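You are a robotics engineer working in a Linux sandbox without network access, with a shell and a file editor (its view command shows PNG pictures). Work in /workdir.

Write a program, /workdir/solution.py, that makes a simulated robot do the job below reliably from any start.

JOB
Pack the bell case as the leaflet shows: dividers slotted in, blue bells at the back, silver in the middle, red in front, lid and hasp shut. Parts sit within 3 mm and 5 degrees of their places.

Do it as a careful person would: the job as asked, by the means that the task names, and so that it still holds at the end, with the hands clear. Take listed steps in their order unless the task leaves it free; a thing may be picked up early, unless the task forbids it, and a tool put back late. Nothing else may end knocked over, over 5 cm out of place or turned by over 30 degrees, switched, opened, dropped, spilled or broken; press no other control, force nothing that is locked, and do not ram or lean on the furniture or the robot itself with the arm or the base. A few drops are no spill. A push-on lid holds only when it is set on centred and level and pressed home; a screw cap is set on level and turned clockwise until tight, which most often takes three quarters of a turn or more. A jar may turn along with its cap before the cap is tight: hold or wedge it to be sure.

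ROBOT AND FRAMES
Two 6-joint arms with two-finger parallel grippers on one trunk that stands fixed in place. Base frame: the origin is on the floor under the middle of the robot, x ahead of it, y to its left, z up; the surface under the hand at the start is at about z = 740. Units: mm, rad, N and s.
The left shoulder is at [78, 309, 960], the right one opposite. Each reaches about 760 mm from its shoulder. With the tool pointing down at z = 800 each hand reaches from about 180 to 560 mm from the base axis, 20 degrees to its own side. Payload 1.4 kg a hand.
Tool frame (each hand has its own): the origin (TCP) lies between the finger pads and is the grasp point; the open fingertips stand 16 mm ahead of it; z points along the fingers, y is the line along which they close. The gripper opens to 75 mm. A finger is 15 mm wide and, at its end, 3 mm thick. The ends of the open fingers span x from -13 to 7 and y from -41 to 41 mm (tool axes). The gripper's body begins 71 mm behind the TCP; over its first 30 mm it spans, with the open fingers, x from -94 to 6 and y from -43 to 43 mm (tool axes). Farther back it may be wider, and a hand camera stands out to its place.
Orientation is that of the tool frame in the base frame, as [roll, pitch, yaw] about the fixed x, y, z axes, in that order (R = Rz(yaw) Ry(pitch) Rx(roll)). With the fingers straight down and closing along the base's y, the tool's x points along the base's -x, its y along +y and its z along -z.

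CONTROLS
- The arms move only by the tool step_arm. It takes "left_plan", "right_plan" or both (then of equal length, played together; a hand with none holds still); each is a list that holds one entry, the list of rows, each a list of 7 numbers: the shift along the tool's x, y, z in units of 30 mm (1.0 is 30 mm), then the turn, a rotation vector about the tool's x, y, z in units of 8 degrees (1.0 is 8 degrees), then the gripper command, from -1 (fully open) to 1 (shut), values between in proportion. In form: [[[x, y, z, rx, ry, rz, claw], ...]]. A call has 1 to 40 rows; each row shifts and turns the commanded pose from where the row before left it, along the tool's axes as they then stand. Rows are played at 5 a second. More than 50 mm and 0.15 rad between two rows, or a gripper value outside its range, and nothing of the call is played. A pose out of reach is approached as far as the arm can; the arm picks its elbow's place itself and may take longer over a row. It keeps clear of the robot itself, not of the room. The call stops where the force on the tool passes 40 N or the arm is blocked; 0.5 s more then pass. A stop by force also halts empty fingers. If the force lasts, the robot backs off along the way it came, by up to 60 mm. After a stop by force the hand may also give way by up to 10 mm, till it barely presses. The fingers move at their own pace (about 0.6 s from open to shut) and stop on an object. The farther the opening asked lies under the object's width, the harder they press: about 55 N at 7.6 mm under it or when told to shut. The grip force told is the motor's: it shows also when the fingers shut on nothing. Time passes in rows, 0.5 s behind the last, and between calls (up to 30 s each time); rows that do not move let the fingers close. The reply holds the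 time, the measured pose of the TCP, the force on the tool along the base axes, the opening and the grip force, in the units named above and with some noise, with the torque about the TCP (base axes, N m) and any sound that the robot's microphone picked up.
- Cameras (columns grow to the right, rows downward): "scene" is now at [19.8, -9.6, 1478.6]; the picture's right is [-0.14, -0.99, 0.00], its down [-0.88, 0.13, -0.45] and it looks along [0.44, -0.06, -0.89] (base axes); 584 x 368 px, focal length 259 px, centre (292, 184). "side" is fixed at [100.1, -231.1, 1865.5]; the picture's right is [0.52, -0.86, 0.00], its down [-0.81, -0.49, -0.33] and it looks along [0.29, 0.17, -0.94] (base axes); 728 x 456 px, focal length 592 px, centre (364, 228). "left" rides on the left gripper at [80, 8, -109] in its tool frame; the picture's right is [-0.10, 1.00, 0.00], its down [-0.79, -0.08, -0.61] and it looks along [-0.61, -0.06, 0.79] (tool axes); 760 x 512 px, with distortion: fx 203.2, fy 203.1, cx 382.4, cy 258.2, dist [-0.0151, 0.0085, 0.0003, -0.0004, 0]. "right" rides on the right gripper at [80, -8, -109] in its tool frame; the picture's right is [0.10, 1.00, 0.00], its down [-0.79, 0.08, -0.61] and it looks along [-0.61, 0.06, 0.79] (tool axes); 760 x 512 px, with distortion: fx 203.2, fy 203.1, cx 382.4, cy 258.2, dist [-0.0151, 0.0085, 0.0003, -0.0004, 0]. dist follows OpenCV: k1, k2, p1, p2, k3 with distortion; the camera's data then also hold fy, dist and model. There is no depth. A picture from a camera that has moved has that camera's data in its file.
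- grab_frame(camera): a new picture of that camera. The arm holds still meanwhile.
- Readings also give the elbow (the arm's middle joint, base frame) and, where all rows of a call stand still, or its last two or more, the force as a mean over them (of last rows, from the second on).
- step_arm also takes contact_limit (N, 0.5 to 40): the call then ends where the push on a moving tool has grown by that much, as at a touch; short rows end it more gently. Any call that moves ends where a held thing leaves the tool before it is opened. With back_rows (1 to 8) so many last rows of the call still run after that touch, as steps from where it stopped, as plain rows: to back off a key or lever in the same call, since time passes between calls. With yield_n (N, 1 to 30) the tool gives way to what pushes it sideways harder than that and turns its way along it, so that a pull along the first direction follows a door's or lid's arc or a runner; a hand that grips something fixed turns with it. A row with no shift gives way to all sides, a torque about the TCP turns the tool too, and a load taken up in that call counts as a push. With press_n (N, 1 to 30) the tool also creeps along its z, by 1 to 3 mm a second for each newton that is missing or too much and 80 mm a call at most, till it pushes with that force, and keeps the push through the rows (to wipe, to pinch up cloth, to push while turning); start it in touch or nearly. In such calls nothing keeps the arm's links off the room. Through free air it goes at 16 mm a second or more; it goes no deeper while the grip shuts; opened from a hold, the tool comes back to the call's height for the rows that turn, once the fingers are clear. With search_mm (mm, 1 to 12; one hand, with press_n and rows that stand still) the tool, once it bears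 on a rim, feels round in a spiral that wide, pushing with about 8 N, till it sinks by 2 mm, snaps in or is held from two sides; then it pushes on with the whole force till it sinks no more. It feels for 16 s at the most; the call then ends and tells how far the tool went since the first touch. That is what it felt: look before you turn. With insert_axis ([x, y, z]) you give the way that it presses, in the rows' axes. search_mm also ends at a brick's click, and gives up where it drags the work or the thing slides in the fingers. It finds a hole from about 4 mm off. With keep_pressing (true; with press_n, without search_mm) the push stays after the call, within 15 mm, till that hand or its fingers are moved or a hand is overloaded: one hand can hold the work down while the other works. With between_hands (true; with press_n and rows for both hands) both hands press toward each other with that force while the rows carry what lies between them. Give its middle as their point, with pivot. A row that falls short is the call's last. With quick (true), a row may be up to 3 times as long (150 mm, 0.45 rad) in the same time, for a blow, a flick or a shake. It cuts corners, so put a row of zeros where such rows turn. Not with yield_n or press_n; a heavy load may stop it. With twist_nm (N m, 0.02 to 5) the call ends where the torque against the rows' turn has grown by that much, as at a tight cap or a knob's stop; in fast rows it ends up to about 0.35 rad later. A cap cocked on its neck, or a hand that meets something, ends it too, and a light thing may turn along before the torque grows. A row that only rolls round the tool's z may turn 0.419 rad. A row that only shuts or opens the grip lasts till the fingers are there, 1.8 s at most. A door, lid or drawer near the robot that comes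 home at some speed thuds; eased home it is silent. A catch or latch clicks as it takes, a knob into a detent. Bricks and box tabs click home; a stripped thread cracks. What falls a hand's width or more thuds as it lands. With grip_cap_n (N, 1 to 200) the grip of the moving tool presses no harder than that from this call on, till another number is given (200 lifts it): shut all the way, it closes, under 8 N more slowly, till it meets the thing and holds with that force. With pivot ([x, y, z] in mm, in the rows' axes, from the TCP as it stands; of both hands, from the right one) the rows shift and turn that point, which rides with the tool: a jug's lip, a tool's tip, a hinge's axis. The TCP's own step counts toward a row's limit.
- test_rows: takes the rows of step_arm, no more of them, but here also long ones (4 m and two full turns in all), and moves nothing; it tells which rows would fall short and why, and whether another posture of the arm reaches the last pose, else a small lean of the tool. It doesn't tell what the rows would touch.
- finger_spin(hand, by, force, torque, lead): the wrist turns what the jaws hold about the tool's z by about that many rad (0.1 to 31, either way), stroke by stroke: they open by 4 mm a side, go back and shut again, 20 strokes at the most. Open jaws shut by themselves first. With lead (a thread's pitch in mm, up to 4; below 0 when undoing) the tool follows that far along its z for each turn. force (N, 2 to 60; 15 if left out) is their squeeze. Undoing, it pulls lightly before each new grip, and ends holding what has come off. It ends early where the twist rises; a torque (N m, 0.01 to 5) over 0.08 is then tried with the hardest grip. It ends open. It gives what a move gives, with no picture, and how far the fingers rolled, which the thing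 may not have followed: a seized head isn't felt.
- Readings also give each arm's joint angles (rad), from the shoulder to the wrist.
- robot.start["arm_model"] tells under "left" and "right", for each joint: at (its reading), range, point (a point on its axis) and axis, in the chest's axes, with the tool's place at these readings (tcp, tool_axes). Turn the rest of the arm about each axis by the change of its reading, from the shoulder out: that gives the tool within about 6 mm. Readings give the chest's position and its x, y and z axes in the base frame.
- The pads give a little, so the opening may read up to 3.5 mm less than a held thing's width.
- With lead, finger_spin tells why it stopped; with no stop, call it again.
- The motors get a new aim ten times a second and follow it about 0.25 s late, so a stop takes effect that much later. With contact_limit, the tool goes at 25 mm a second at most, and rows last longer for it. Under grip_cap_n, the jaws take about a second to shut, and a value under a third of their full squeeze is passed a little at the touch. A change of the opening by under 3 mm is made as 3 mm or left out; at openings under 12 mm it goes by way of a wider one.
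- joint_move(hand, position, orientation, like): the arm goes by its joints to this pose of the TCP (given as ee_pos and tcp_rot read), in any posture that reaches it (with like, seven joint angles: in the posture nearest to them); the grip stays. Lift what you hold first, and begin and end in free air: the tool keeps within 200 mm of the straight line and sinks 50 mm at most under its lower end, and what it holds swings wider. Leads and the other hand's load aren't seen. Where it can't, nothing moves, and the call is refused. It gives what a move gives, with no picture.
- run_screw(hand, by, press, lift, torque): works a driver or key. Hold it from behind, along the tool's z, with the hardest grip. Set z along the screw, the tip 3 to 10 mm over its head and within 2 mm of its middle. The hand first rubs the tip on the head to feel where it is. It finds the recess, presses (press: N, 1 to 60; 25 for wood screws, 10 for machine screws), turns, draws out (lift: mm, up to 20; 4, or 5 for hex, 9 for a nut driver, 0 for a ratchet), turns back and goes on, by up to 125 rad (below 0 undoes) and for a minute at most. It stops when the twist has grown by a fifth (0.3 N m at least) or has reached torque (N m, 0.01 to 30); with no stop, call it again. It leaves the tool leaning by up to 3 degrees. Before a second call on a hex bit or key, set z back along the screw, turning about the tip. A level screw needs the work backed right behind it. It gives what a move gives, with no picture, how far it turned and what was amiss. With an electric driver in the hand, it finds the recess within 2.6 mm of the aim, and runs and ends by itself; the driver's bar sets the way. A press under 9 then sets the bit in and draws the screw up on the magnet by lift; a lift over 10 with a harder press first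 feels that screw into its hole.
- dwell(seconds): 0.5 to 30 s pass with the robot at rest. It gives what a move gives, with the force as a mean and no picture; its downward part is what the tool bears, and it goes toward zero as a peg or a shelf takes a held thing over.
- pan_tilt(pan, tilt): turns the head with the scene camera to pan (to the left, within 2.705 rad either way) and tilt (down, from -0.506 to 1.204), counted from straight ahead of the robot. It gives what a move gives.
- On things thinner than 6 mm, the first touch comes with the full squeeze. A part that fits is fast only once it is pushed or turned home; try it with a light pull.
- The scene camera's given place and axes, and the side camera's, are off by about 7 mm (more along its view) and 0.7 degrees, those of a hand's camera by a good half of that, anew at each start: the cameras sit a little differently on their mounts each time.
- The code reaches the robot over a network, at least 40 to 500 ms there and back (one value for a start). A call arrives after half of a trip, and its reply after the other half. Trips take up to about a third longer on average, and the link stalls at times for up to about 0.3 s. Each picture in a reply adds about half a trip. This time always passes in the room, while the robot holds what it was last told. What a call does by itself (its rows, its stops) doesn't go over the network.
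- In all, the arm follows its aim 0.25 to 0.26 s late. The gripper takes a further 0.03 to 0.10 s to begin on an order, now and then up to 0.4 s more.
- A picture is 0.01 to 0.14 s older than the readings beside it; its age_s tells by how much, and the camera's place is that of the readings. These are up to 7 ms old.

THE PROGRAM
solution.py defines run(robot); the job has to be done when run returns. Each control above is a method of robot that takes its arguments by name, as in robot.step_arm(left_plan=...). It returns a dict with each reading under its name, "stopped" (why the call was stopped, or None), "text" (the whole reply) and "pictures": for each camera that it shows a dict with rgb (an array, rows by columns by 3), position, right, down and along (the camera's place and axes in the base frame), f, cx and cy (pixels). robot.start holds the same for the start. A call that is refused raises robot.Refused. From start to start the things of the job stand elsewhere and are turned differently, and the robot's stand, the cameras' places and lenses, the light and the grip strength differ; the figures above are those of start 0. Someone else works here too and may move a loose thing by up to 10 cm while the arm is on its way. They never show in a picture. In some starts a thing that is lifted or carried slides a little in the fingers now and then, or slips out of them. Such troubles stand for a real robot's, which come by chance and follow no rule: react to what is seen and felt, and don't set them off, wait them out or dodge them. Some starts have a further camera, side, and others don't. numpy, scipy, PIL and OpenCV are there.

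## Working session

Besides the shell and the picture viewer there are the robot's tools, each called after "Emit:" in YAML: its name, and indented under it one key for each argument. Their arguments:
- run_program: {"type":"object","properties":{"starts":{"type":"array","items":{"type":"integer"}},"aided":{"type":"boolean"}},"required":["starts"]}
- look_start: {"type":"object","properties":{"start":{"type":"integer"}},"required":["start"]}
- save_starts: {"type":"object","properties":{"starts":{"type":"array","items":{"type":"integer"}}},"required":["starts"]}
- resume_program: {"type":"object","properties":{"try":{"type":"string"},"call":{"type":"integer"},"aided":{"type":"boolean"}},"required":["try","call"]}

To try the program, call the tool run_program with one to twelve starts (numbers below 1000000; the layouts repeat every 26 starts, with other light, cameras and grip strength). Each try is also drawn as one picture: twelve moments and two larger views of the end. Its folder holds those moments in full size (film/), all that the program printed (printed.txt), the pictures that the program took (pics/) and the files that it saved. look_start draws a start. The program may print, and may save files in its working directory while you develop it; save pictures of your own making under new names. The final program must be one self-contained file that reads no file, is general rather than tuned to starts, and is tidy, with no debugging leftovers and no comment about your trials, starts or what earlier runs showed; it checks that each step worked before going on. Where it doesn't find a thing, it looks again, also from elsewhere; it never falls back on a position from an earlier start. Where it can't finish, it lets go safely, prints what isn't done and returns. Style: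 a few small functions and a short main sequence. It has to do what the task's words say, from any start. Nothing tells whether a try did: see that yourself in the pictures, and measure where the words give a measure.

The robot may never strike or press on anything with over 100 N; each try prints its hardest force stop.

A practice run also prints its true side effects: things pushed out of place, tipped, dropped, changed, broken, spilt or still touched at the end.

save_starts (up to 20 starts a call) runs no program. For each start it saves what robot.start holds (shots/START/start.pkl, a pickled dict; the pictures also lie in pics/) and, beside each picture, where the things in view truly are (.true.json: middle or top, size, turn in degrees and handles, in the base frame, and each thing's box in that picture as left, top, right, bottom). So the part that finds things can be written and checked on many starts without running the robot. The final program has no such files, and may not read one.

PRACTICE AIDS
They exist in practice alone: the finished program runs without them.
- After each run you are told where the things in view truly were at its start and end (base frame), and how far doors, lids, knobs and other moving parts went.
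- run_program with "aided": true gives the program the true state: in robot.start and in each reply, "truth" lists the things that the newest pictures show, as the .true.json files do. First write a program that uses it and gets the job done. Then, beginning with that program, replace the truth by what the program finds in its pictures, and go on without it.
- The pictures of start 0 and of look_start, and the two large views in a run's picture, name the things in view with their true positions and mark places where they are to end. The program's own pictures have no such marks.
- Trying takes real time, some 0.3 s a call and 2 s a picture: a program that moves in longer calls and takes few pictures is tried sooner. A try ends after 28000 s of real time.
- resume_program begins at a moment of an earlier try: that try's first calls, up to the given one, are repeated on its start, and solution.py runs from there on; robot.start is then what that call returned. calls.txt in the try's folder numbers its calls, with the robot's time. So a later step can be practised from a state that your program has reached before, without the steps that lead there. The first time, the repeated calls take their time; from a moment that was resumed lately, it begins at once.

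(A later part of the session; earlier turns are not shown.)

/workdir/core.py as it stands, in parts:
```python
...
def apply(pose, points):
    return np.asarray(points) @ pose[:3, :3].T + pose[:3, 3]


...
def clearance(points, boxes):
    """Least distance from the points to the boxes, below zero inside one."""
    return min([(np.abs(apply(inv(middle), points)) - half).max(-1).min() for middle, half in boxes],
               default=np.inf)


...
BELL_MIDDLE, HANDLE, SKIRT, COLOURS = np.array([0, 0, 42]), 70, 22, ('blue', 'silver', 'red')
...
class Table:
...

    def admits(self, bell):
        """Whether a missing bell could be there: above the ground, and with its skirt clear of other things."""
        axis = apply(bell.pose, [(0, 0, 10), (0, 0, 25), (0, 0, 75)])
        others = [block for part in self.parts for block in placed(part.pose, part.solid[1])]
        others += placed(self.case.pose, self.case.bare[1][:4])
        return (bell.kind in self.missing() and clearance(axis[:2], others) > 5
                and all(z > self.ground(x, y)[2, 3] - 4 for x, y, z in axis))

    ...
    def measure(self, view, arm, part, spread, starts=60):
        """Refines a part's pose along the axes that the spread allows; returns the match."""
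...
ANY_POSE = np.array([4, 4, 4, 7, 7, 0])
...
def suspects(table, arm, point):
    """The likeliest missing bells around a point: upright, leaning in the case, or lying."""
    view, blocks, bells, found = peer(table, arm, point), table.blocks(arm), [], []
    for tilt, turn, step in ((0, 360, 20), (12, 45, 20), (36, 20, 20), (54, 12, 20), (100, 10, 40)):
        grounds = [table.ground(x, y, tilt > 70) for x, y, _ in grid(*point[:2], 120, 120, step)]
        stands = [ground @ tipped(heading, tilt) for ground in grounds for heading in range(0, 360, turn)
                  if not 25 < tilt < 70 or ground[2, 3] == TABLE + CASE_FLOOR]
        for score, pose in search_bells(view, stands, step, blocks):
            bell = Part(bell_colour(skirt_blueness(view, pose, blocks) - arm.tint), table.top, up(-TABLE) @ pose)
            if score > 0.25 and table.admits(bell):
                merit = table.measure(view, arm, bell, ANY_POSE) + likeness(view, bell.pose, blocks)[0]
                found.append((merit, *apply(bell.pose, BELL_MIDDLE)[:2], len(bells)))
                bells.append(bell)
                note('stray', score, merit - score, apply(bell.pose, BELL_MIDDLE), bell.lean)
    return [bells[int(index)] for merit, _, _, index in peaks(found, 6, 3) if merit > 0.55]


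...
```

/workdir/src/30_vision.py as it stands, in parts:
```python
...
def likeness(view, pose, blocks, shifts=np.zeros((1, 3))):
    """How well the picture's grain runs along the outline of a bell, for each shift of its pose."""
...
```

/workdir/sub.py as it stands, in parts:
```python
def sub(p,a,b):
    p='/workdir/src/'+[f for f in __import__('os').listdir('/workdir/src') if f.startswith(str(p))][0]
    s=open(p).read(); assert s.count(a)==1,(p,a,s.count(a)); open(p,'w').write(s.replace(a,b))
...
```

```bash
cd /workdir && cat src/30_vision.py src/40_arm.py
```

```text
# ---------------------------------------------------------------- vision

GAMMA = 2.2


def sample(image, pixels):
    """An image's values at a two-dimensional array of pixels."""
    return cv2.remap(image, np.float32(pixels), None, cv2.INTER_LINEAR, borderMode=cv2.BORDER_REPLICATE)


class View:
    """A picture with its camera's pose and lens."""

    def __init__(self, picture):
        self.light = cv2.GaussianBlur(np.asarray(picture['rgb'], np.float32) ** GAMMA, (0, 0), 0.6)
        self.image = self.light ** (1 / GAMMA)
        level = self.image.mean(2, keepdims=True) + 40
        dx, dy = (cv2.Sobel(self.image, cv2.CV_32F, *order) / 4 / level for order in ((1, 0), (0, 1)))
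        xx, xy, yy = (dx * dx).sum(2), (dx * dy).sum(2), (dy * dy).sum(2)
        self.grain = np.dstack([xx - yy, 2 * xy]) / (xx + yy + 0.1 ** 2)[..., None]
        self.focal = np.array([picture['f'], picture.get('fy', picture['f'])])
        self.centre = np.array([picture['cx'], picture['cy']]) - 0.5
        self.dist = picture.get('dist', np.zeros(5))
        self.pose = frame(picture['position'])
        self.pose[:3, :3] = Rotation.from_matrix(np.c_[picture['right'], picture['down'], picture['along']]).as_matrix()

    def pixels(self, points):
        local = apply(inv(self.pose), points)
        x, y = (local[..., i] / np.maximum(local[..., 2], 1) for i in (0, 1))
        k1, k2, p1, p2, _ = self.dist
        r = np.minimum(x * x + y * y, 6)
        bulge = 1 + k1 * r + k2 * r * r
        return np.stack([x * bulge + 2 * p1 * x * y + p2 * (r + 2 * x * x),
                         y * bulge + 2 * p2 * x * y + p1 * (r + 2 * y * y)], -1) * self.focal + self.centre

    def colours(self, pixels):
        return sample(self.image, pixels)

    def shows(self, points, blocks=()):
        pixels = self.pixels(points)
        inside = ((pixels > 3) & (pixels < np.array(self.image.shape[1::-1]) - 4)).all(1)
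        return inside & ~hidden(self.pose[:3, 3], points, blocks)

    def across(self, edges):
        """Pixels of edge samples, and their normals toward the named side."""
        pixels = self.pixels(edges[:, 0])
        normals = unit(self.pixels(edges[:, 0] + 0.5 * edges[:, 1]) - pixels)[:, ::-1] * (1, -1)
        toward = ((self.pixels(edges[:, 0] + 0.5 * edges[:, 2]) - pixels) * normals).sum(1)
        return pixels, normals * np.where(toward < 0, -1, 1)[:, None]

    def steps(self, pixels, normals, changes, radius):
        """Offsets and strengths of the clearest colour steps along each normal."""
        offsets = np.arange(-radius - 1, radius + 1.01, 0.5)
        rays = pixels[:, None] + offsets[:, None] * normals[:, None]
        light = sum(sample(self.light, rays + k * normals[:, None, ::-1] * (1, -1)) for k in (-1.5, 0, 1.5)) / 3
        profile = light ** (1 / GAMMA)
        rise = (profile[:, 2:] - profile[:, :-2])[:, 1:-1]
        size = norm(light[:, 2:] - light[:, :-2], axis=2)
        before, here, after = size[:, :-2], size[:, 1:-1], size[:, 2:]
        where = offsets[2:-2] + 0.25 * np.clip((before - after) / np.minimum(before - 2 * here + after, -1e-6), -1, 1)
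        peak = (here >= before) & (here > after) & ((rise * changes[:, None]).sum(2) >= 0)
        contrast = (norm(rise, axis=2) / (profile[:, 2:-2].mean(2) + 40)) ** 2
        strength = peak * contrast / (contrast + 0.12 ** 2)
        best = np.argsort(-strength, 1)[:, :3 + int(radius) // 5]
        return np.take_along_axis(where, best, 1), np.take_along_axis(strength, best, 1)


def fit(view, shape, pose_at, size, blocks, starts=150):
    """Lays a shape's edges onto the picture; returns the best x and how well it matches (0 to 1).

    pose_at(x) is the shape's pose for `size` unknowns x, each expected to be about 0 +- 1.
    shape(eye) gives its edges and boxes; blocks are other boxes that hide it.
    """
    x, chance = np.zeros(size), np.random.default_rng(0)
    for scatter, count, widths in ((1, starts, (4, 3, 3, 2, 2, 1.5, 1.5, 1, 1, 0.7)),
                                   (0.2, starts // 5 + 1, (2, 2, 1.5, 1, 1, 0.7)), (0, 1, (1, 0.7, 0.7, 0.7))):
        pose = pose_at(x)
        local, own = shape(apply(inv(pose), view.pose[:3, 3]))
        local = local[view.shows(apply(pose, local[:, 0]), placed(pose, own) + list(blocks))]
        if len(local) < 8:
            return x, 0.0
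        pixels, normals = view.across(moved(pose, local))
        slopes = np.stack([((view.pixels(apply(pose_at(x + 0.01 * e), local[:, 0])) - pixels) * normals).sum(1) / 0.01
                           for e in np.eye(size)], 1)
        radius = min(55, 4 + 3 * scatter * np.percentile(norm(slopes, axis=1), 75))
        where, strength = view.steps(pixels, normals, local[:, 3], radius)
        where = where + (slopes @ x)[:, None]
        squares = (slopes[:, :, None] * slopes[:, None]).reshape(len(slopes), -1)
        tries = x + scatter * chance.normal(size=(count, size)) * (np.arange(count) > 0)[:, None]
        for width in widths:
            weights = strength * np.exp(-0.5 * ((where - (tries @ slopes.T)[..., None]) / width) ** 2)
            aims, weights = where[np.arange(len(where)), weights.argmax(2)], weights.max(2)
            tries = np.linalg.solve((weights @ squares).reshape(count, size, size) + np.eye(size),
                                    ((weights * aims) @ slopes)[..., None])[..., 0]
        best = (weights.sum(1) - 0.5 * (tries ** 2).sum(1)).argmax()
        x = tries[best]
    return x, weights[best].sum() / max(len(local), 45)


def grid(x, y, reach_x, reach_y, step, z=TABLE):
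    return np.array(list(product(x + np.arange(-reach_x, reach_x + 1, step),
                                 y + np.arange(-reach_y, reach_y + 1, step), [z])), float)


def peaks(found, apart, count):
    """The best of some rows (score, x, y, ...) that lie apart from each other."""
    found, best = np.array(found), []
    while len(found) and len(best) < count:
        best.append(found[found[:, 0].argmax()])
        found = found[norm(found[:, 1:3] - best[-1][1:3], axis=1) > apart]
    return best


def table_cues(view):
    """Maps, from 0 to 1, of the colours that mark each thing, judged against the table's own colour."""
    wood = np.median(view.colours(view.pixels(grid(500, 130, 200, 430, 10)[None]))[0], 0)
    red, green, blue = np.log((view.image + 8) / (wood + 8)).transpose(2, 0, 1)
    felt = (green - red > 0.2) & (blue - green < 0.12) & (green < -0.2)
    lining = (red - green > 0.25) & (blue - green > 0.1)
    rim = cv2.morphologyEx(red - blue, cv2.MORPH_TOPHAT, np.ones((5, 5))) * (cv2.blur(green, (7, 7)) > -0.6)
    return {'rack': cv2.morphologyEx(np.float32(felt), cv2.MORPH_CLOSE, np.ones((11, 11))),
            'case': np.float32(0.6 * ((red - green > 0.1) & (green < -0.3)) + 0.4 * lining),
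            'tray': cv2.dilate(np.clip(rim / 0.12, 0, 1), np.ones((2, 2)))}


def search_table(view, cue, marks, surround):
    """Some (x, y, heading) at which many marks fall on the cue and few of their surround."""
    cue = cv2.GaussianBlur(cue, (0, 0), 1)

    def match(places, headings):
        scores = [sample(cue, view.pixels(places[:, None] + apply(flat(0, 0, heading), points))).mean(1) * weight
                  for heading in headings for points, weight in ((marks, 1), (surround, -0.7))]
        scores = np.add(scores[::2], scores[1::2])
        return np.c_[scores.max(0), places[:, :2], headings[scores.argmax(0)]]

    return [max(map(tuple, match(grid(x, y, 14, 14, 2), heading + np.arange(-8, 9))))[1:]
            for score, x, y, heading in peaks(match(grid(420, 70, 220, 530, 10), np.arange(-56, 57, 8)), 50, 4)
            if score > 0.2]


def likeness(view, pose, blocks, shifts=np.zeros((1, 3))):
    """How well the picture's grain runs along the outline of a bell, for each shift of its pose."""
    edges = moved(pose, bell_outline(apply(inv(pose), view.pose[:3, 3])))
    edges = edges[view.shows(edges[:, 0], blocks)]
    if len(edges) < 30:
        return np.zeros(len(shifts))
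    u, v = view.across(edges)[1].T
    grain = sample(view.grain, view.pixels(edges[:, 0] + shifts[:, None]))
    return (grain * np.c_[u * u - v * v, 2 * u * v]).sum((1, 2)) / max(len(edges), 90)


def search_bells(view, stands, step, blocks):
    """Scores and poses of likely bells, best first; each of the stands is shifted by up to half a step."""
    shifts, poses, found = grid(0, 0, step / 2 - 1, step / 2 - 1, step / 13, 0), [], []
    for pose in stands:
        scores = likeness(view, pose, blocks, shifts)
        poses.append(frame(shifts[scores.argmax()]) @ pose)
        found.append((scores.max(), *apply(poses[-1], BELL_MIDDLE)[:2], len(found)))
    return [(score, poses[int(index)]) for score, _, _, index in peaks(found, 15, 30)]


def blueness(colours):
    return np.log((colours[..., 2] + 8) / (colours[..., 0] + 8))


def skirt_blueness(view, pose, blocks):
    """The blueness at the points of a bell's skirt that the camera sees."""
    eye = apply(inv(pose), view.pose[:3, 3])
    angles = np.arctan2(eye[1], eye[0]) + np.linspace(-1, 1, 9)
    skirt = apply(pose, [np.r_[np.interp(z, BELL_Z, BELL_R) * np.array([np.cos(a), np.sin(a)]), z]
                         for z in np.r_[3:10:2, 17:26:2, 31:36:2] for a in angles])
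    return blueness(view.colours(view.pixels(skirt[None])))[0, view.shows(skirt, blocks)]


def bell_colour(samples):
    """A bell's colour from the blueness of its skirt, counted from that of the table."""
    low, high = np.percentile(np.r_[samples, 0], (15, 85))
    note('colour', low, high, len(samples))
    return 'silver' if max(high, -low) < 0.43 else 'blue' if high > -low else 'red'


# ---------------------------------------------------------------- arms

JOINT_LOW = np.array([-148.0, -88, 38, -88, 2, -118])
JOINT_HIGH = np.array([173.0, 118, 175, 88, 178, 118])
FULL_GAP = 75.0
WRIST_MOTOR = np.array([(x, y, z) for x in (45, 81) for y, z in ((-29, 0), (-20, -20), (0, -29), (20, -20), (29, 0))])
BODY = [box((-200, -600, 0), (200, 600, 795)), box((-200, -600, 0), (175, 600, 854)), box((-40, -40, 0), (40, 40, 1500)),
        box((18, 258, 0), (102, 342, 995)), box((18, -342, 0), (102, -258, 995))]


def wrist_pose(side, joints):
    """The frame in which the wrist's motor is fixed; side is 1 for the left arm and -1 for the right."""
    a, b, c, d = joints[:4]
    return (flat(60, 300 * side, -side * a, 960) @ frame((20, 0, 0), (0, b, 0)) @ frame((0, 0, 264), (0, c - 90, 0))
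            @ frame((245, 0, 60), (0, d - 90, 0)) @ up(-74))


def forward(side, joints):
    """Tool pose for six joint angles."""
    return (wrist_pose(side, joints) @ frame(turn=(side * (joints[4] - 90), 0, 0)) @ flat(0, 0, side * joints[5])
            @ tool((-44, 0, -166.3), 0, 0))


def inverse(side, pose):
    """Joint angles for a tool pose; out of reach, the elbow comes out straight."""
    wrist = apply(pose, (-44, 0, -166.3)) - (60, 300 * side, 960)
    swing = np.degrees(np.arctan2(wrist[1], wrist[0]))
    hand = (flat(0, 0, -swing) @ pose @ tool((0, 0, 0), 0, 0))[:3, :3]
    pitch, roll, spin = Rotation.from_matrix(hand).as_euler('YXZ')
    out, high = np.hypot(*wrist[:2]) - 20 + 74 * np.sin(pitch), wrist[2] + 74 * np.cos(pitch)
    upper, fore = 264, np.hypot(245, 60)
    bend = np.arccos(np.clip((out ** 2 + high ** 2 - upper ** 2 - fore ** 2) / (2 * upper * fore), -1, 1))
    shoulder = np.arctan2(out, high) - np.arctan2(fore * np.sin(bend), upper + fore * np.cos(bend))
    elbow = bend + np.arctan2(60, 245)
    return np.r_[-side * swing, np.degrees([shoulder, elbow, pitch - shoulder - elbow + np.pi,
                                            np.pi / 2 + side * roll, side * spin])]


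def blend(side, start, end, shares):
    """Tool poses on the straight way between two, with heading and tilt changing evenly."""
    ends = [np.r_[pose[:3, 3], Rotation.from_matrix((pose @ tool((0, 0, 0), 0, 0))[:3, :3]).as_euler('ZYX', True)]
            for pose in (start, end)]
    for step in ends:
        swing = np.degrees(np.arctan2(step[1] - 300 * side, step[0] - 60))
        step[3] = swing + (step[3] - swing + 180) % 360 - 180
    steps = [ends[0] + (ends[1] - ends[0]) * share for share in shares]
    return [tool(step[:3], step[3], -step[4]) @ frame(turn=(-step[5], 0, 0)) for step in steps]


def hand_points(gap):
    """Points on the fingers, the gripper's body, its camera and the wrist."""
    fingers = [(x, s * (gap / 2 + y), z) for s in (1, -1) for x, y, z in
               ((6, 3, 16), (-5, 3, 16), (6, 8, -12), (-40, 8, -12), (6, 24, -52), (-44, 25, -54), (-94, 26, -56))]
    body = list(product((6, -44, -94), (-43, 0, 43), (-71, -101)))
    camera = [(x, y, z) for x, z in ((63, -122), (97, -96), (111, -114), (77, -140)) for y in (-32, 0, 32)]
    return np.array(fingers + body + camera + list(product((-9, -79), (-35, 35), (-166, -200))))


class Arm:
    """Moves one hand in true coordinates, making up for joint offsets, sag and friction."""

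    def __init__(self, robot, name, side):
        self.robot, self.name, self.side = robot, name, side
        self.offsets, self.fix = np.zeros(6), np.eye(4)
        self.sag, self.drag = np.zeros(6), np.array([0.17, 0.35, 0.22, 0.25, 0.25, 0.25])
        self.opening, self.load, self.took_at = FULL_GAP, None, None
        self.tint, self.barred = 0, []
        self.read(robot.start)
        self.aim = self.joints
        self.told_mount = inv(forward(side, self.joints)) @ View(robot.start['pictures'][name]).pose
        self.mount = self.told_mount

    def read(self, reply):
        pose = frame(reply[self.name + '_ee_pos'])
        pose[:3, :3] = Rotation.from_euler('xyz', reply[self.name + '_tcp_rot']).as_matrix()
        self.joints, self.gap = inverse(self.side, pose), reply[self.name + '_finger_gap']

    @property
    def pose(self):
        return self.fix @ forward(self.side, self.joints + self.offsets)

    def holds(self):
        return self.load and (7 < self.gap < self.load.opening - 10 if self.load.is_bell else 0.7 < self.gap < 4)

    def solve(self, pose):
        return inverse(self.side, inv(self.fix) @ pose) - self.offsets

    def slack(self, poses):
        """Degrees left to the nearest joint limit."""
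        joints = np.array([self.solve(pose) for pose in poses])
        return min((joints - JOINT_LOW).min(), (JOINT_HIGH - joints).min())

    def view(self):
        view = View(self.robot.grab_frame(camera=self.name)['pictures'][self.name])
        self.joints = inverse(self.side, view.pose @ inv(self.told_mount))
        view.pose = self.pose @ self.mount
        return view

    def steps(self, aims):
        """The tool's shifts and turns from each set of joint angles to the next."""
        poses = [forward(self.side, joints) for joints in aims]
        return [untwist(inv(one) @ other) for one, other in zip(poses, poses[1:])]

    def rows(self, steps):
        return {self.name + '_plan': [[[*map(float, step / (30, 30, 30, 8, 8, 8)), 1 - 2 * self.opening / FULL_GAP]
                                       for step in steps]]}

    def reaches(self, poses):
        """Whether the robot would let the hand go through these poses."""
        rows = self.rows(self.steps([self.aim, *map(self.solve, poses)]))
        return 'fall short' not in self.robot.test_rows(**rows)['text']

    def play(self, steps, **options):
        """Sends shifts and turns of the commanded pose; returns why the arm stopped early, if it did."""
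        for first in range(0, len(steps), 40):
            reply = self.robot.step_arm(**self.rows(steps[first:first + 40]), **options)
            self.read(reply)
            if reply['stopped'] or 'out of reach' in reply['text']:
                self.aim = self.joints + self.sag
                if 'out of reach' in reply['text'] or 'forearm' in reply['text']:
                    self.barred.append(self.pose)
                return reply['stopped'] or f'the {self.name} arm fell short'
        return None

    def grip(self, opening, force=200):
        self.opening = opening
        self.play([np.zeros(6)] * (3 if force == 200 else 6), grip_cap_n=force)

    def follow(self, poses, touching=False, **options):
        """Plays a path. Each joint is led by its friction; what is missed in free air is learnt."""
        steps, last, way = [], self.joints, np.zeros(6)
        if self.slack(poses[-1:]) < -15:
            raise Trouble(f'out of reach for the {self.name} arm')
        for joints in map(self.solve, poses):
            way = np.clip(way + (joints - last) / 0.2, -1, 1)
            aim = joints + self.sag + way * self.drag
            step, = self.steps([self.aim, aim])
            steps += self.steps(np.linspace(self.aim, aim, 2 + int(max(norm(step[:3]) / 45, norm(step[3:]) / 7.7))))
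            self.aim, last = aim, joints
        stopped = self.play(steps + [np.zeros(6)] * 2, **options)
        if not stopped and not touching:
            missed = np.clip(last - self.joints, -0.6, 0.6)
            self.sag = np.clip(self.sag + 0.5 * missed, -2.5, 2.5)
            self.drag = np.clip(self.drag + 0.05 * missed * way, 0.03, 0.8)
        return stopped

    def move(self, goal, step=25, **options):
        way = untwist(inv(self.pose) @ goal)
        count = int(np.ceil(max(norm(way[:3]) / step, norm(way[3:]) / 4.5, 1)))
        shares = 0.5 - 0.5 * np.cos(np.pi * np.arange(1, count + 1) / count)
        return self.follow(blend(self.side, self.pose, goal, shares), **options)

    def go(self, goal, step=25):
        stopped = self.move(goal, step)
        if stopped:
            raise Trouble(stopped)

    def settle(self, goal, point=(0, 0, 0), within=0.8):
        """Nudges the command until a point that rides with the tool is where the goal pose has it."""
        sent = apply(self.pose, point)
        for _ in range(9):
            error = apply(goal, point) - apply(self.pose, point)
            if norm(error * (1, 1, 0.35)) < within:
                return
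            if norm(sent - apply(self.pose, point)) > 18:
                raise Trouble(f'the {self.name} hand is held back')
            aim, count = forward(self.side, self.aim), int(norm(error) / 5) + 2
            self.aim, sent = inverse(self.side, frame(0.75 * error) @ aim), sent + 0.75 * error
            stopped = self.play([np.r_[0.75 * error @ aim[:3, :3] / count, 0, 0, 0]] * count + [np.zeros(6)])
            if stopped:
                raise Trouble(stopped)
```

```bash
cd /workdir && cat build.py dev.py x_res.py ev.py nt.sh sub.py; cat t19.py; ls runs | tail -20
```

```text
import glob,sys
src=''.join(open(f).read() for f in sorted(glob.glob('/workdir/src/*.py'))).rstrip()+'\n'
open('/workdir/core.py','w').write(src)
mode=sys.argv[1] if len(sys.argv)>1 else ''
if mode=='final': open('/workdir/solution.py','w').write(src)
if mode=='dev':
    extra=open(sys.argv[2]).read() if len(sys.argv)>2 else ''
    open('/workdir/solution.py','w').write(src+'\n\nimport sys; sys.path.insert(0,"/workdir"); import dev\n'+extra+'\n_run=run\ndef run(robot):\n    dev.hook(globals()); _run(dev.Logged(robot))\n')
"""Development only: logs every call of the robot with its reply into log.pkl."""
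import pickle, numpy as np
class Logged:
    def __init__(s, robot):
        s._r = robot; s.start = robot.start; s.Refused = robot.Refused; s._f = open('log.pkl', 'wb'); s.n = 0
        if not {'left', 'right'} <= set(robot.start.get('pictures', {})) or 'left_ee_pos' not in robot.start:
            s.start = dict(robot.dwell(seconds=1)); s.start['pictures'] = {c: robot.grab_frame(camera=c)['pictures'][c] for c in ('left', 'right')}
        s._put('start', {}, s.start)
    def _put(s, name, kw, r):
        pickle.dump((name, kw, r), s._f); s._f.flush()
    def __getattr__(s, name):
        fn = getattr(s._r, name)
        def call(**kw):
            r = fn(**kw); s._last = r; s.n += 1; s._put(name, kw, r); return r
        return call
def read(path):
    out = []
    with open(path + '/log.pkl', 'rb') as f:
        while True:
            try: out.append(pickle.load(f))
            except EOFError: return out
def shots(path):
    """[(call number, camera, picture, last readings)]"""
    out = []; last = None
    for i, (name, kw, r) in enumerate(read(path)):
        if 'left_ee_pos' in r: last = r
        if name == 'grab_frame':
            for c, p in r['pictures'].items(): out.append((i, c, p, last))
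    return out

CUR=[None]
_oi=Logged.__init__
def _ni(s,robot): _oi(s,robot); CUR[0]=s; s.loud=0
Logged.__init__=_ni
def note(*w):
    f=lambda x: np.array2string(np.asarray(x,float),precision=1,suppress_small=True,max_line_width=200,floatmode='fixed') if isinstance(x,(np.ndarray,list,tuple)) else '%.2f'%x if isinstance(x,float) else str(x)
    line='%3d '%(CUR[0].n if CUR[0] else 0)+' '.join(map(f,w))
    if CUR[0] is None or getattr(CUR[0],'loud',0): print(line)
    else: open('notes.txt','a').write(line+'\n')
def hook(g): g['note']=note
class Replay:
    """plays back a log: for checking vision offline (valid as long as the calls stay the same in kind)"""
    class Refused(Exception): pass
        s.L=read(path); s.start=s.L[0][2]; s.n=0; s.loud=1; CUR[0]=s
    def __getattr__(s,name):
        def call(**kw):
            if name=='grab_frame':
                while s.L[s.n+1][0]!='grab_frame': s.n+=1
            elif s.L[s.n+1][0]=='grab_frame': return next(r for n,k,r in s.L[s.n::-1] if 'left_ee_pos' in r)
            s.n+=1; return s.L[s.n][2]
        return call
def run(robot):
    """goes on from a resumed moment; what is already packed is taken from the truth"""
    table = Table(robot); low=min(table.arms,key=lambda a:a.pose[2,3]); lost=low.pose[:3,3].copy()
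    for arm in table.arms: arm.grip(26); arm.go(up(max(20,900-arm.pose[2,3]))@arm.pose); arm.go(tool((240, 480 * arm.side, 960), 0, 0)); arm.grip(75)
    survey(table); calibrate(table,table.right); find_bells(table); park(table,table.right); calibrate(table,table.left)
    r=robot.grab_frame(camera='scene')['truth']; t=next(t for t in r if t['name']=='bell case'); C=flat(*t['centre'][:2],t['yaw']+90,740)@frame((3.7,0,0)); done=0
    for kind,place in PLACES:
        if kind not in COLOURS or any(t['name']==kind+' souvenir bell' and t['tilt']<3 and norm((apply(inv(C),t['centre'])-place[:3,3])[:2])<4 for t in r):
            p=Part(kind,table.case,place); p.packed=True; p.bound=(table.case,place); table.parts.append(p); done+=1
    print('packed',done,'missing',table.missing()); table.lost_at=lost; table.shaken=True
    overlook(table,table.left,table.case)
    for count in range(done+1,min(done+MORE,13)+1):
        if not attempt(table,pack,count): print('FAILED',count); break
        print(robot.n,'packed',count)
    for arm in table.arms: park(table,arm)
    robot.grab_frame(camera='scene')
MORE=1
"""placement errors from the truth in an aided log"""
import sys,dev,numpy as np,glob
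from core import *
np.set_printoptions(suppress=True,linewidth=200,precision=1,floatmode='fixed')
def casepose(T):
    c=next(t for t in T if t['name']=='bell case'); return flat(*c['centre'][:2],c['yaw']+90,740)@frame((3.7,0,0))
def errors(T):
    C=casepose(T); out={}
    for t in T:
        q=apply(inv(C),t['centre'])
        if t['name'].endswith('souvenir bell') and abs(q[0])<80 and abs(q[1])<90:
            k=(int(round(q[0]/52.5)),int(round(q[1]/58.5))); out[k]=(t['name'][0],q[0]-52.5*k[0],q[1]-58.5*k[1],q[2]-50.2,t['tilt'])
    return out
if __name__=='__main__':
  for d in sum([sorted(glob.glob(a)) for a in sys.argv[1:]],[]):
    L=dev.read(d); E={}
    for n,k,r in L:
        if n=='grab_frame' and any(t['name']=='bell case' for t in r.get('truth',[])): E.update(errors(r['truth']))
    print(d,' '.join('%s(%.1f,%.1f)'%v[:3]+('' if abs(v[3])<1.2 and v[4]<2 else '!z%.0f t%.0f'%v[3:]) for k,v in sorted(E.items(),reverse=True)))
#!/bin/bash
# nt.sh run from to : the notes of a run without the routine lines
awk -v a=$2 -v b=$3 '$1>=a && $1<=b' runs/$1/notes.txt | grep -v " colour \| bell [bsr]\| look \| spot \| hover " | awk '!($2=="stray" && $3+$4<0.62) && !($2=="travel" && $5>8)' | cut -c1-150
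def sub(p,a,b):
    p='/workdir/src/'+[f for f in __import__('os').listdir('/workdir/src') if f.startswith(str(p))][0]
    s=open(p).read(); assert s.count(a)==1,(p,a,s.count(a)); open(p,'w').write(s.replace(a,b))
def between(p,a,b,new):
    p='/workdir/src/'+[f for f in __import__('os').listdir('/workdir/src') if f.startswith(str(p))][0]
    s=open(p).read(); assert s.count(a)==1,(p,a,s.count(a)); i=s.index(a); j=s.index(b,i) if b else len(s); open(p,'w').write(s[:i]+new+s[j:])
from t18 import *
from core import *
tb,R=port('runs/038_start28',30)
for n in (31,51,304):
    (cam,pic),=R.L[n][2]['pictures'].items(); arm=getattr(tb,cam); arm.read(next(r for _,_,r in R.L[n::-1] if 'left_ee_pos' in r))
    arm.robot=SimpleNamespace(grab_frame=lambda camera:R.L[n][2]); view=arm.view(); blocks=tb.blocks(arm); np.set_printoptions(precision=2)
    print(n,cam,view.pose[:3,3])
    stands=[tb.ground(x,y)@tipped(h,54) for x,y,_ in grid(462,-68,40,40,20) for h in range(0,360,12)]
    for s,p in search_bells(view,stands,20,blocks)[:6]:
        b=Part(bell_colour(skirt_blueness(view,p,blocks)-arm.tint),tb.top,up(-TABLE)@p); ok=tb.admits(b); m=tb.measure(view,arm,b,ANY_POSE)
        print('  %.2f'%s,apply(p,BELL_MIDDLE).round(),'h%.0f'%np.degrees(np.arctan2(p[1,2],p[0,2])),b.kind,ok,'%.2f %.2f'%(m,likeness(view,b.pose,blocks)[0]),apply(b.pose,BELL_MIDDLE).round())
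031_start14
031_start17
031_start19
031_start9
032_start9
033_start14
034_start17
035_start17
036_start17
037_start15
037_start18
037_start22
037_start23
037_start25
037_start28
037_start29
037_start42
037_start46
037_start47
038_start28
```

```bash
cd /workdir && cat > e1.py <<'E'
from sub import *
sub(50,'''    def admits(self, bell):
        """Whether a missing bell could be there: above the ground, and with its skirt clear of other things."""''','''    def admits(self, bell, margin=3):
        """Whether a missing bell could be there: above the ground, and with its axis clear of other things."""''')
sub(50,"clearance(axis[:2], others) > 5","clearance(axis[:2], others) > margin")
sub(60,'''            if score > 0.25 and table.admits(bell):
                merit = table.measure(view, arm, bell, ANY_POSE) + likeness(view, bell.pose, blocks)[0]
                found.append((merit, *apply(bell.pose, BELL_MIDDLE)[:2], len(bells)))''','''            if score > 0.25 and table.admits(bell, -2):
                merit = table.measure(view, arm, bell, ANY_POSE) + likeness(view, bell.pose, blocks)[0]
                found.append((merit * table.admits(bell), *apply(bell.pose, BELL_MIDDLE)[:2], len(bells)))''')
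E
python3 e1.py && python3 build.py dev x_res.py && sed -i 's/ok=tb.admits(b); m=tb.measure(view,arm,b,ANY_POSE)/ok=tb.admits(b,-2); m=tb.measure(view,arm,b,ANY_POSE); ok=(ok,tb.admits(b))/' t19.py && time python3 t19.py
```

```text
31 right [331.88 -91.54 950.88]
  0.47 [462. -66. 790.] h144 blue (True, True) 0.58 0.45 [461. -66. 791.]
  0.46 [502. -77. 790.] h-120 silver (False, False) 0.35 0.36 [503. -79. 790.]
  0.37 [481. -85. 790.] h156 silver (False, False) 0.24 0.16 [479. -89. 789.]
  0.35 [508. -92. 790.] h120 silver (False, False) 0.35 0.17 [507. -88. 789.]
  0.34 [504. -32. 790.] h-96 red (False, False) 0.39 0.31 [504. -31. 791.]
  0.32 [476. -31. 790.] h-72 blue (True, np.False_) 0.30 0.15 [473. -29. 790.]
51 right [323.68 -74.7  949.42]
  0.47 [504. -77. 790.] h-120 silver (False, False) 0.33 0.30 [504. -80. 792.]
  0.42 [461. -63. 790.] h144 blue (True, True) 0.57 0.44 [461. -66. 791.]
  0.41 [484. -79. 790.] h-156 silver (False, False) 0.40 0.20 [484. -81. 792.]
  0.35 [471. -91. 790.] h132 silver (False, False) 0.33 0.10 [472. -93. 790.]
  0.34 [505. -32. 790.] h-96 red (False, False) 0.35 0.26 [508. -32. 792.]
  0.34 [505. -94. 790.] h132 silver (False, False) 0.33 0.29 [504. -93. 790.]
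304 right [322.8  -75.48 950.13]
  0.44 [504. -77. 790.] h-120 silver (False, False) 0.37 0.32 [503. -80. 791.]
  0.44 [462. -65. 790.] h144 blue (True, True) 0.59 0.47 [463. -66. 789.]
  0.43 [484. -79. 790.] h-156 silver (False, False) 0.39 0.24 [482. -80. 792.]
  0.39 [510. -91. 790.] h120 silver (False, False) 0.31 0.18 [510. -94. 791.]
  0.36 [468. -91. 790.] h-144 blue (True, True) 0.38 0.24 [468. -91. 792.]
  0.33 [459. -40. 790.] h-132 blue (True, True) 0.39 0.21 [458. -39. 790.]
real	0m21.754s
user	0m23.885s
sys	0m1.125s
```

Emit:
resume_program:
  try: "037_start28"
  call: 248
  aided: true

```text
start 28: the program ran to its end; ended at 692 s after 115 calls; force stops 0; side effects: none; picture: runs/039_start28/film.png
truly, at the start (base frame, mm): bell case middle [430.0, -28.0, 768.0], turned -83.0 degrees; long divider middle [462.0, 274.0, 767.0], turned -80.0 degrees; short divider middle [383.0, 261.0, 767.0], turned -80.0 degrees; long divider middle [423.0, 268.0, 767.0], turned -80.0 degrees; short divider middle [344.0, 254.0, 767.0], turned -80.0 degrees; blue souvenir bell middle [459.0, -286.0, 788.0], turned 92.0 degrees; blue souvenir bell middle [312.0, -366.0, 788.0], turned 92.0 degrees; blue souvenir bell middle [382.0, -214.0, 788.0], turned 92.0 degrees; silver souvenir bell middle [307.0, -216.0, 788.0], turned 92.0 degrees; silver souvenir bell middle [462.0, -361.0, 788.0], turned 92.0 degrees; silver souvenir bell middle [384.0, -289.0, 788.0], turned 92.0 degrees; red souvenir bell middle [387.0, -364.0, 788.0], turned 92.0 degrees; red souvenir bell middle [457.0, -211.0, 788.0], turned 92.0 degrees; red souvenir bell middle [309.0, -291.0, 788.0], turned 92.0 degrees; souvenir bell tray middle [384.0, -289.0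, 747.0], turned -88.0 degrees; brass hasp middle [563.0, -11.0, 991.0], turned to 80.0 degrees (shut 0.0, open 100.0)
truly, at the end (base frame, mm): bell case middle [421.0, -40.0, 768.0], turned -84.0 degrees; long divider middle [399.0, -42.0, 769.0], turned -83.0 degrees; short divider middle [428.0, -68.0, 769.0], turned 6.0 degrees; long divider middle [451.0, -36.0, 769.0], turned -84.0 degrees; short divider middle [422.0, -10.0, 769.0], turned 6.0 degrees; blue souvenir bell middle [483.0, -92.0, 790.0], turned -92.0 degrees; blue souvenir bell middle [478.0, -34.0, 790.0], turned 52.0 degrees; blue souvenir bell middle [471.0, 25.0, 790.0], turned 99.0 degrees; silver souvenir bell middle [307.0, -216.0, 788.0], turned 92.0 degrees; silver souvenir bell middle [462.0, -361.0, 788.0], turned 92.0 degrees; silver souvenir bell middle [384.0, -289.0, 788.0], turned 92.0 degrees; red souvenir bell middle [387.0, -364.0, 788.0], turned 92.0 degrees; red souvenir bell middle [457.0, -211.0, 788.0], turned 92.0 degrees; red souvenir bell middle [309.0, -291.0, 788.0], turned 92.0 degrees; souvenir bell tray middle [384.0, -289.0, 747.0], turned -88.0 degrees; divider tray middle [403.0, 264.0, 753.0], turned -81.0 degrees
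truly, parts that move: brass hasp turns from 0 (shut) to 100 (open) degrees: 80 at the start, 80 to 80 on the way, 80 at the end; bell case lid turns from 0 (shut) to 100 (open) degrees: 100 at the start, 100 to 100 on the way, 100 at the end
packed 6 missing ['blue']
110 packed 7
```

```bash
cd /workdir && ls runs/037_start42 runs/037_start42/film | head -40; cat runs/037_start42/printed.txt | head; ./nt.sh 039_start28 0 200 | grep -v "measure bell\|stray\|measure" | head -60
```

```text
runs/037_start42:
calls.txt
film
film.png
log.pkl
notes.txt
pics
printed.txt
solution.py

runs/037_start42/film:
00_0s.png
01_38s.png
02_61s.png
03_96s.png
04_135s.png
05_193s.png
06_247s.png
07_343s.png
08_477s.png
09_623s.png
10_692s.png
11_798s.png
 12 calibrate 0.75 [-1.3 -2.0  4.4 -0.0 -0.2  0.6]
 14 calibrate 0.65 [-1.4 -2.1  4.4 -0.1 -0.2  0.4]
 16 calibrate 0.70 [-1.8 -1.9  4.5  0.1 -0.1  0.4]
 25 calibrate 0.87 [ 5.5 -0.2 -1.2  0.2  0.4 -0.2]
 43 confirm blue [92.8 73.6 62.0] [464.0 -90.1 790.9] 46.21 True
 43 stand right 5.61 -180 14 70 0
 57 grip 11.00 [-0.1  0.4  0.2  1.1 -0.0  0.1]
 58 aside 14.00 14 [ -90.0 -180.0    0.0]
 58 travel right 3 6.16 10.95
 74 confirm blue [112.8 117.7 123.4] [ 300.4 -468.7  783.0] 0.47 True
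 74 plan right 0.78 -60 40
 74 plan right 0.78 -60 40
 83 grip 11.00 [ 0.6  0.1  0.1  0.0  0.3 -0.5]
 85 gauge blue 0.66 [-1.0  0.2 -0.1  0.1 -0.1  0.0]
 85 travel right 1 4.98 3.36
 87 gauge blue 0.61 [ 0.5 -0.0 -0.4  0.1 -0.5  0.0]
 89 gauge blue 0.61 [-0.1 -0.1  0.0  0.0 -0.3 -0.0]
103 put blue [-0.3 -0.5  0.0  0.0  0.0  0.0] 1.89
110 review blue [42.9 32.9 28.2] [52.5 58.5] [1.0 0.2]
110 review blue [51.0 42.7 38.8] [52.5  0.0] [ 0.7 -1.0]
110 review blue [35.3 31.6 30.2] [ 52.5 -58.5] [-0.7 -0.2]
```

```bash
cd /workdir && python3 build.py dev && tail -8 solution.py && rm -rf src_ctx8 && cp -r src src_ctx8
```

```text
        print('Not done:', ', '.join(step[0] for step in steps))


import sys; sys.path.insert(0,"/workdir"); import dev

_run=run
def run(robot):
    dev.hook(globals()); _run(dev.Logged(robot))
```

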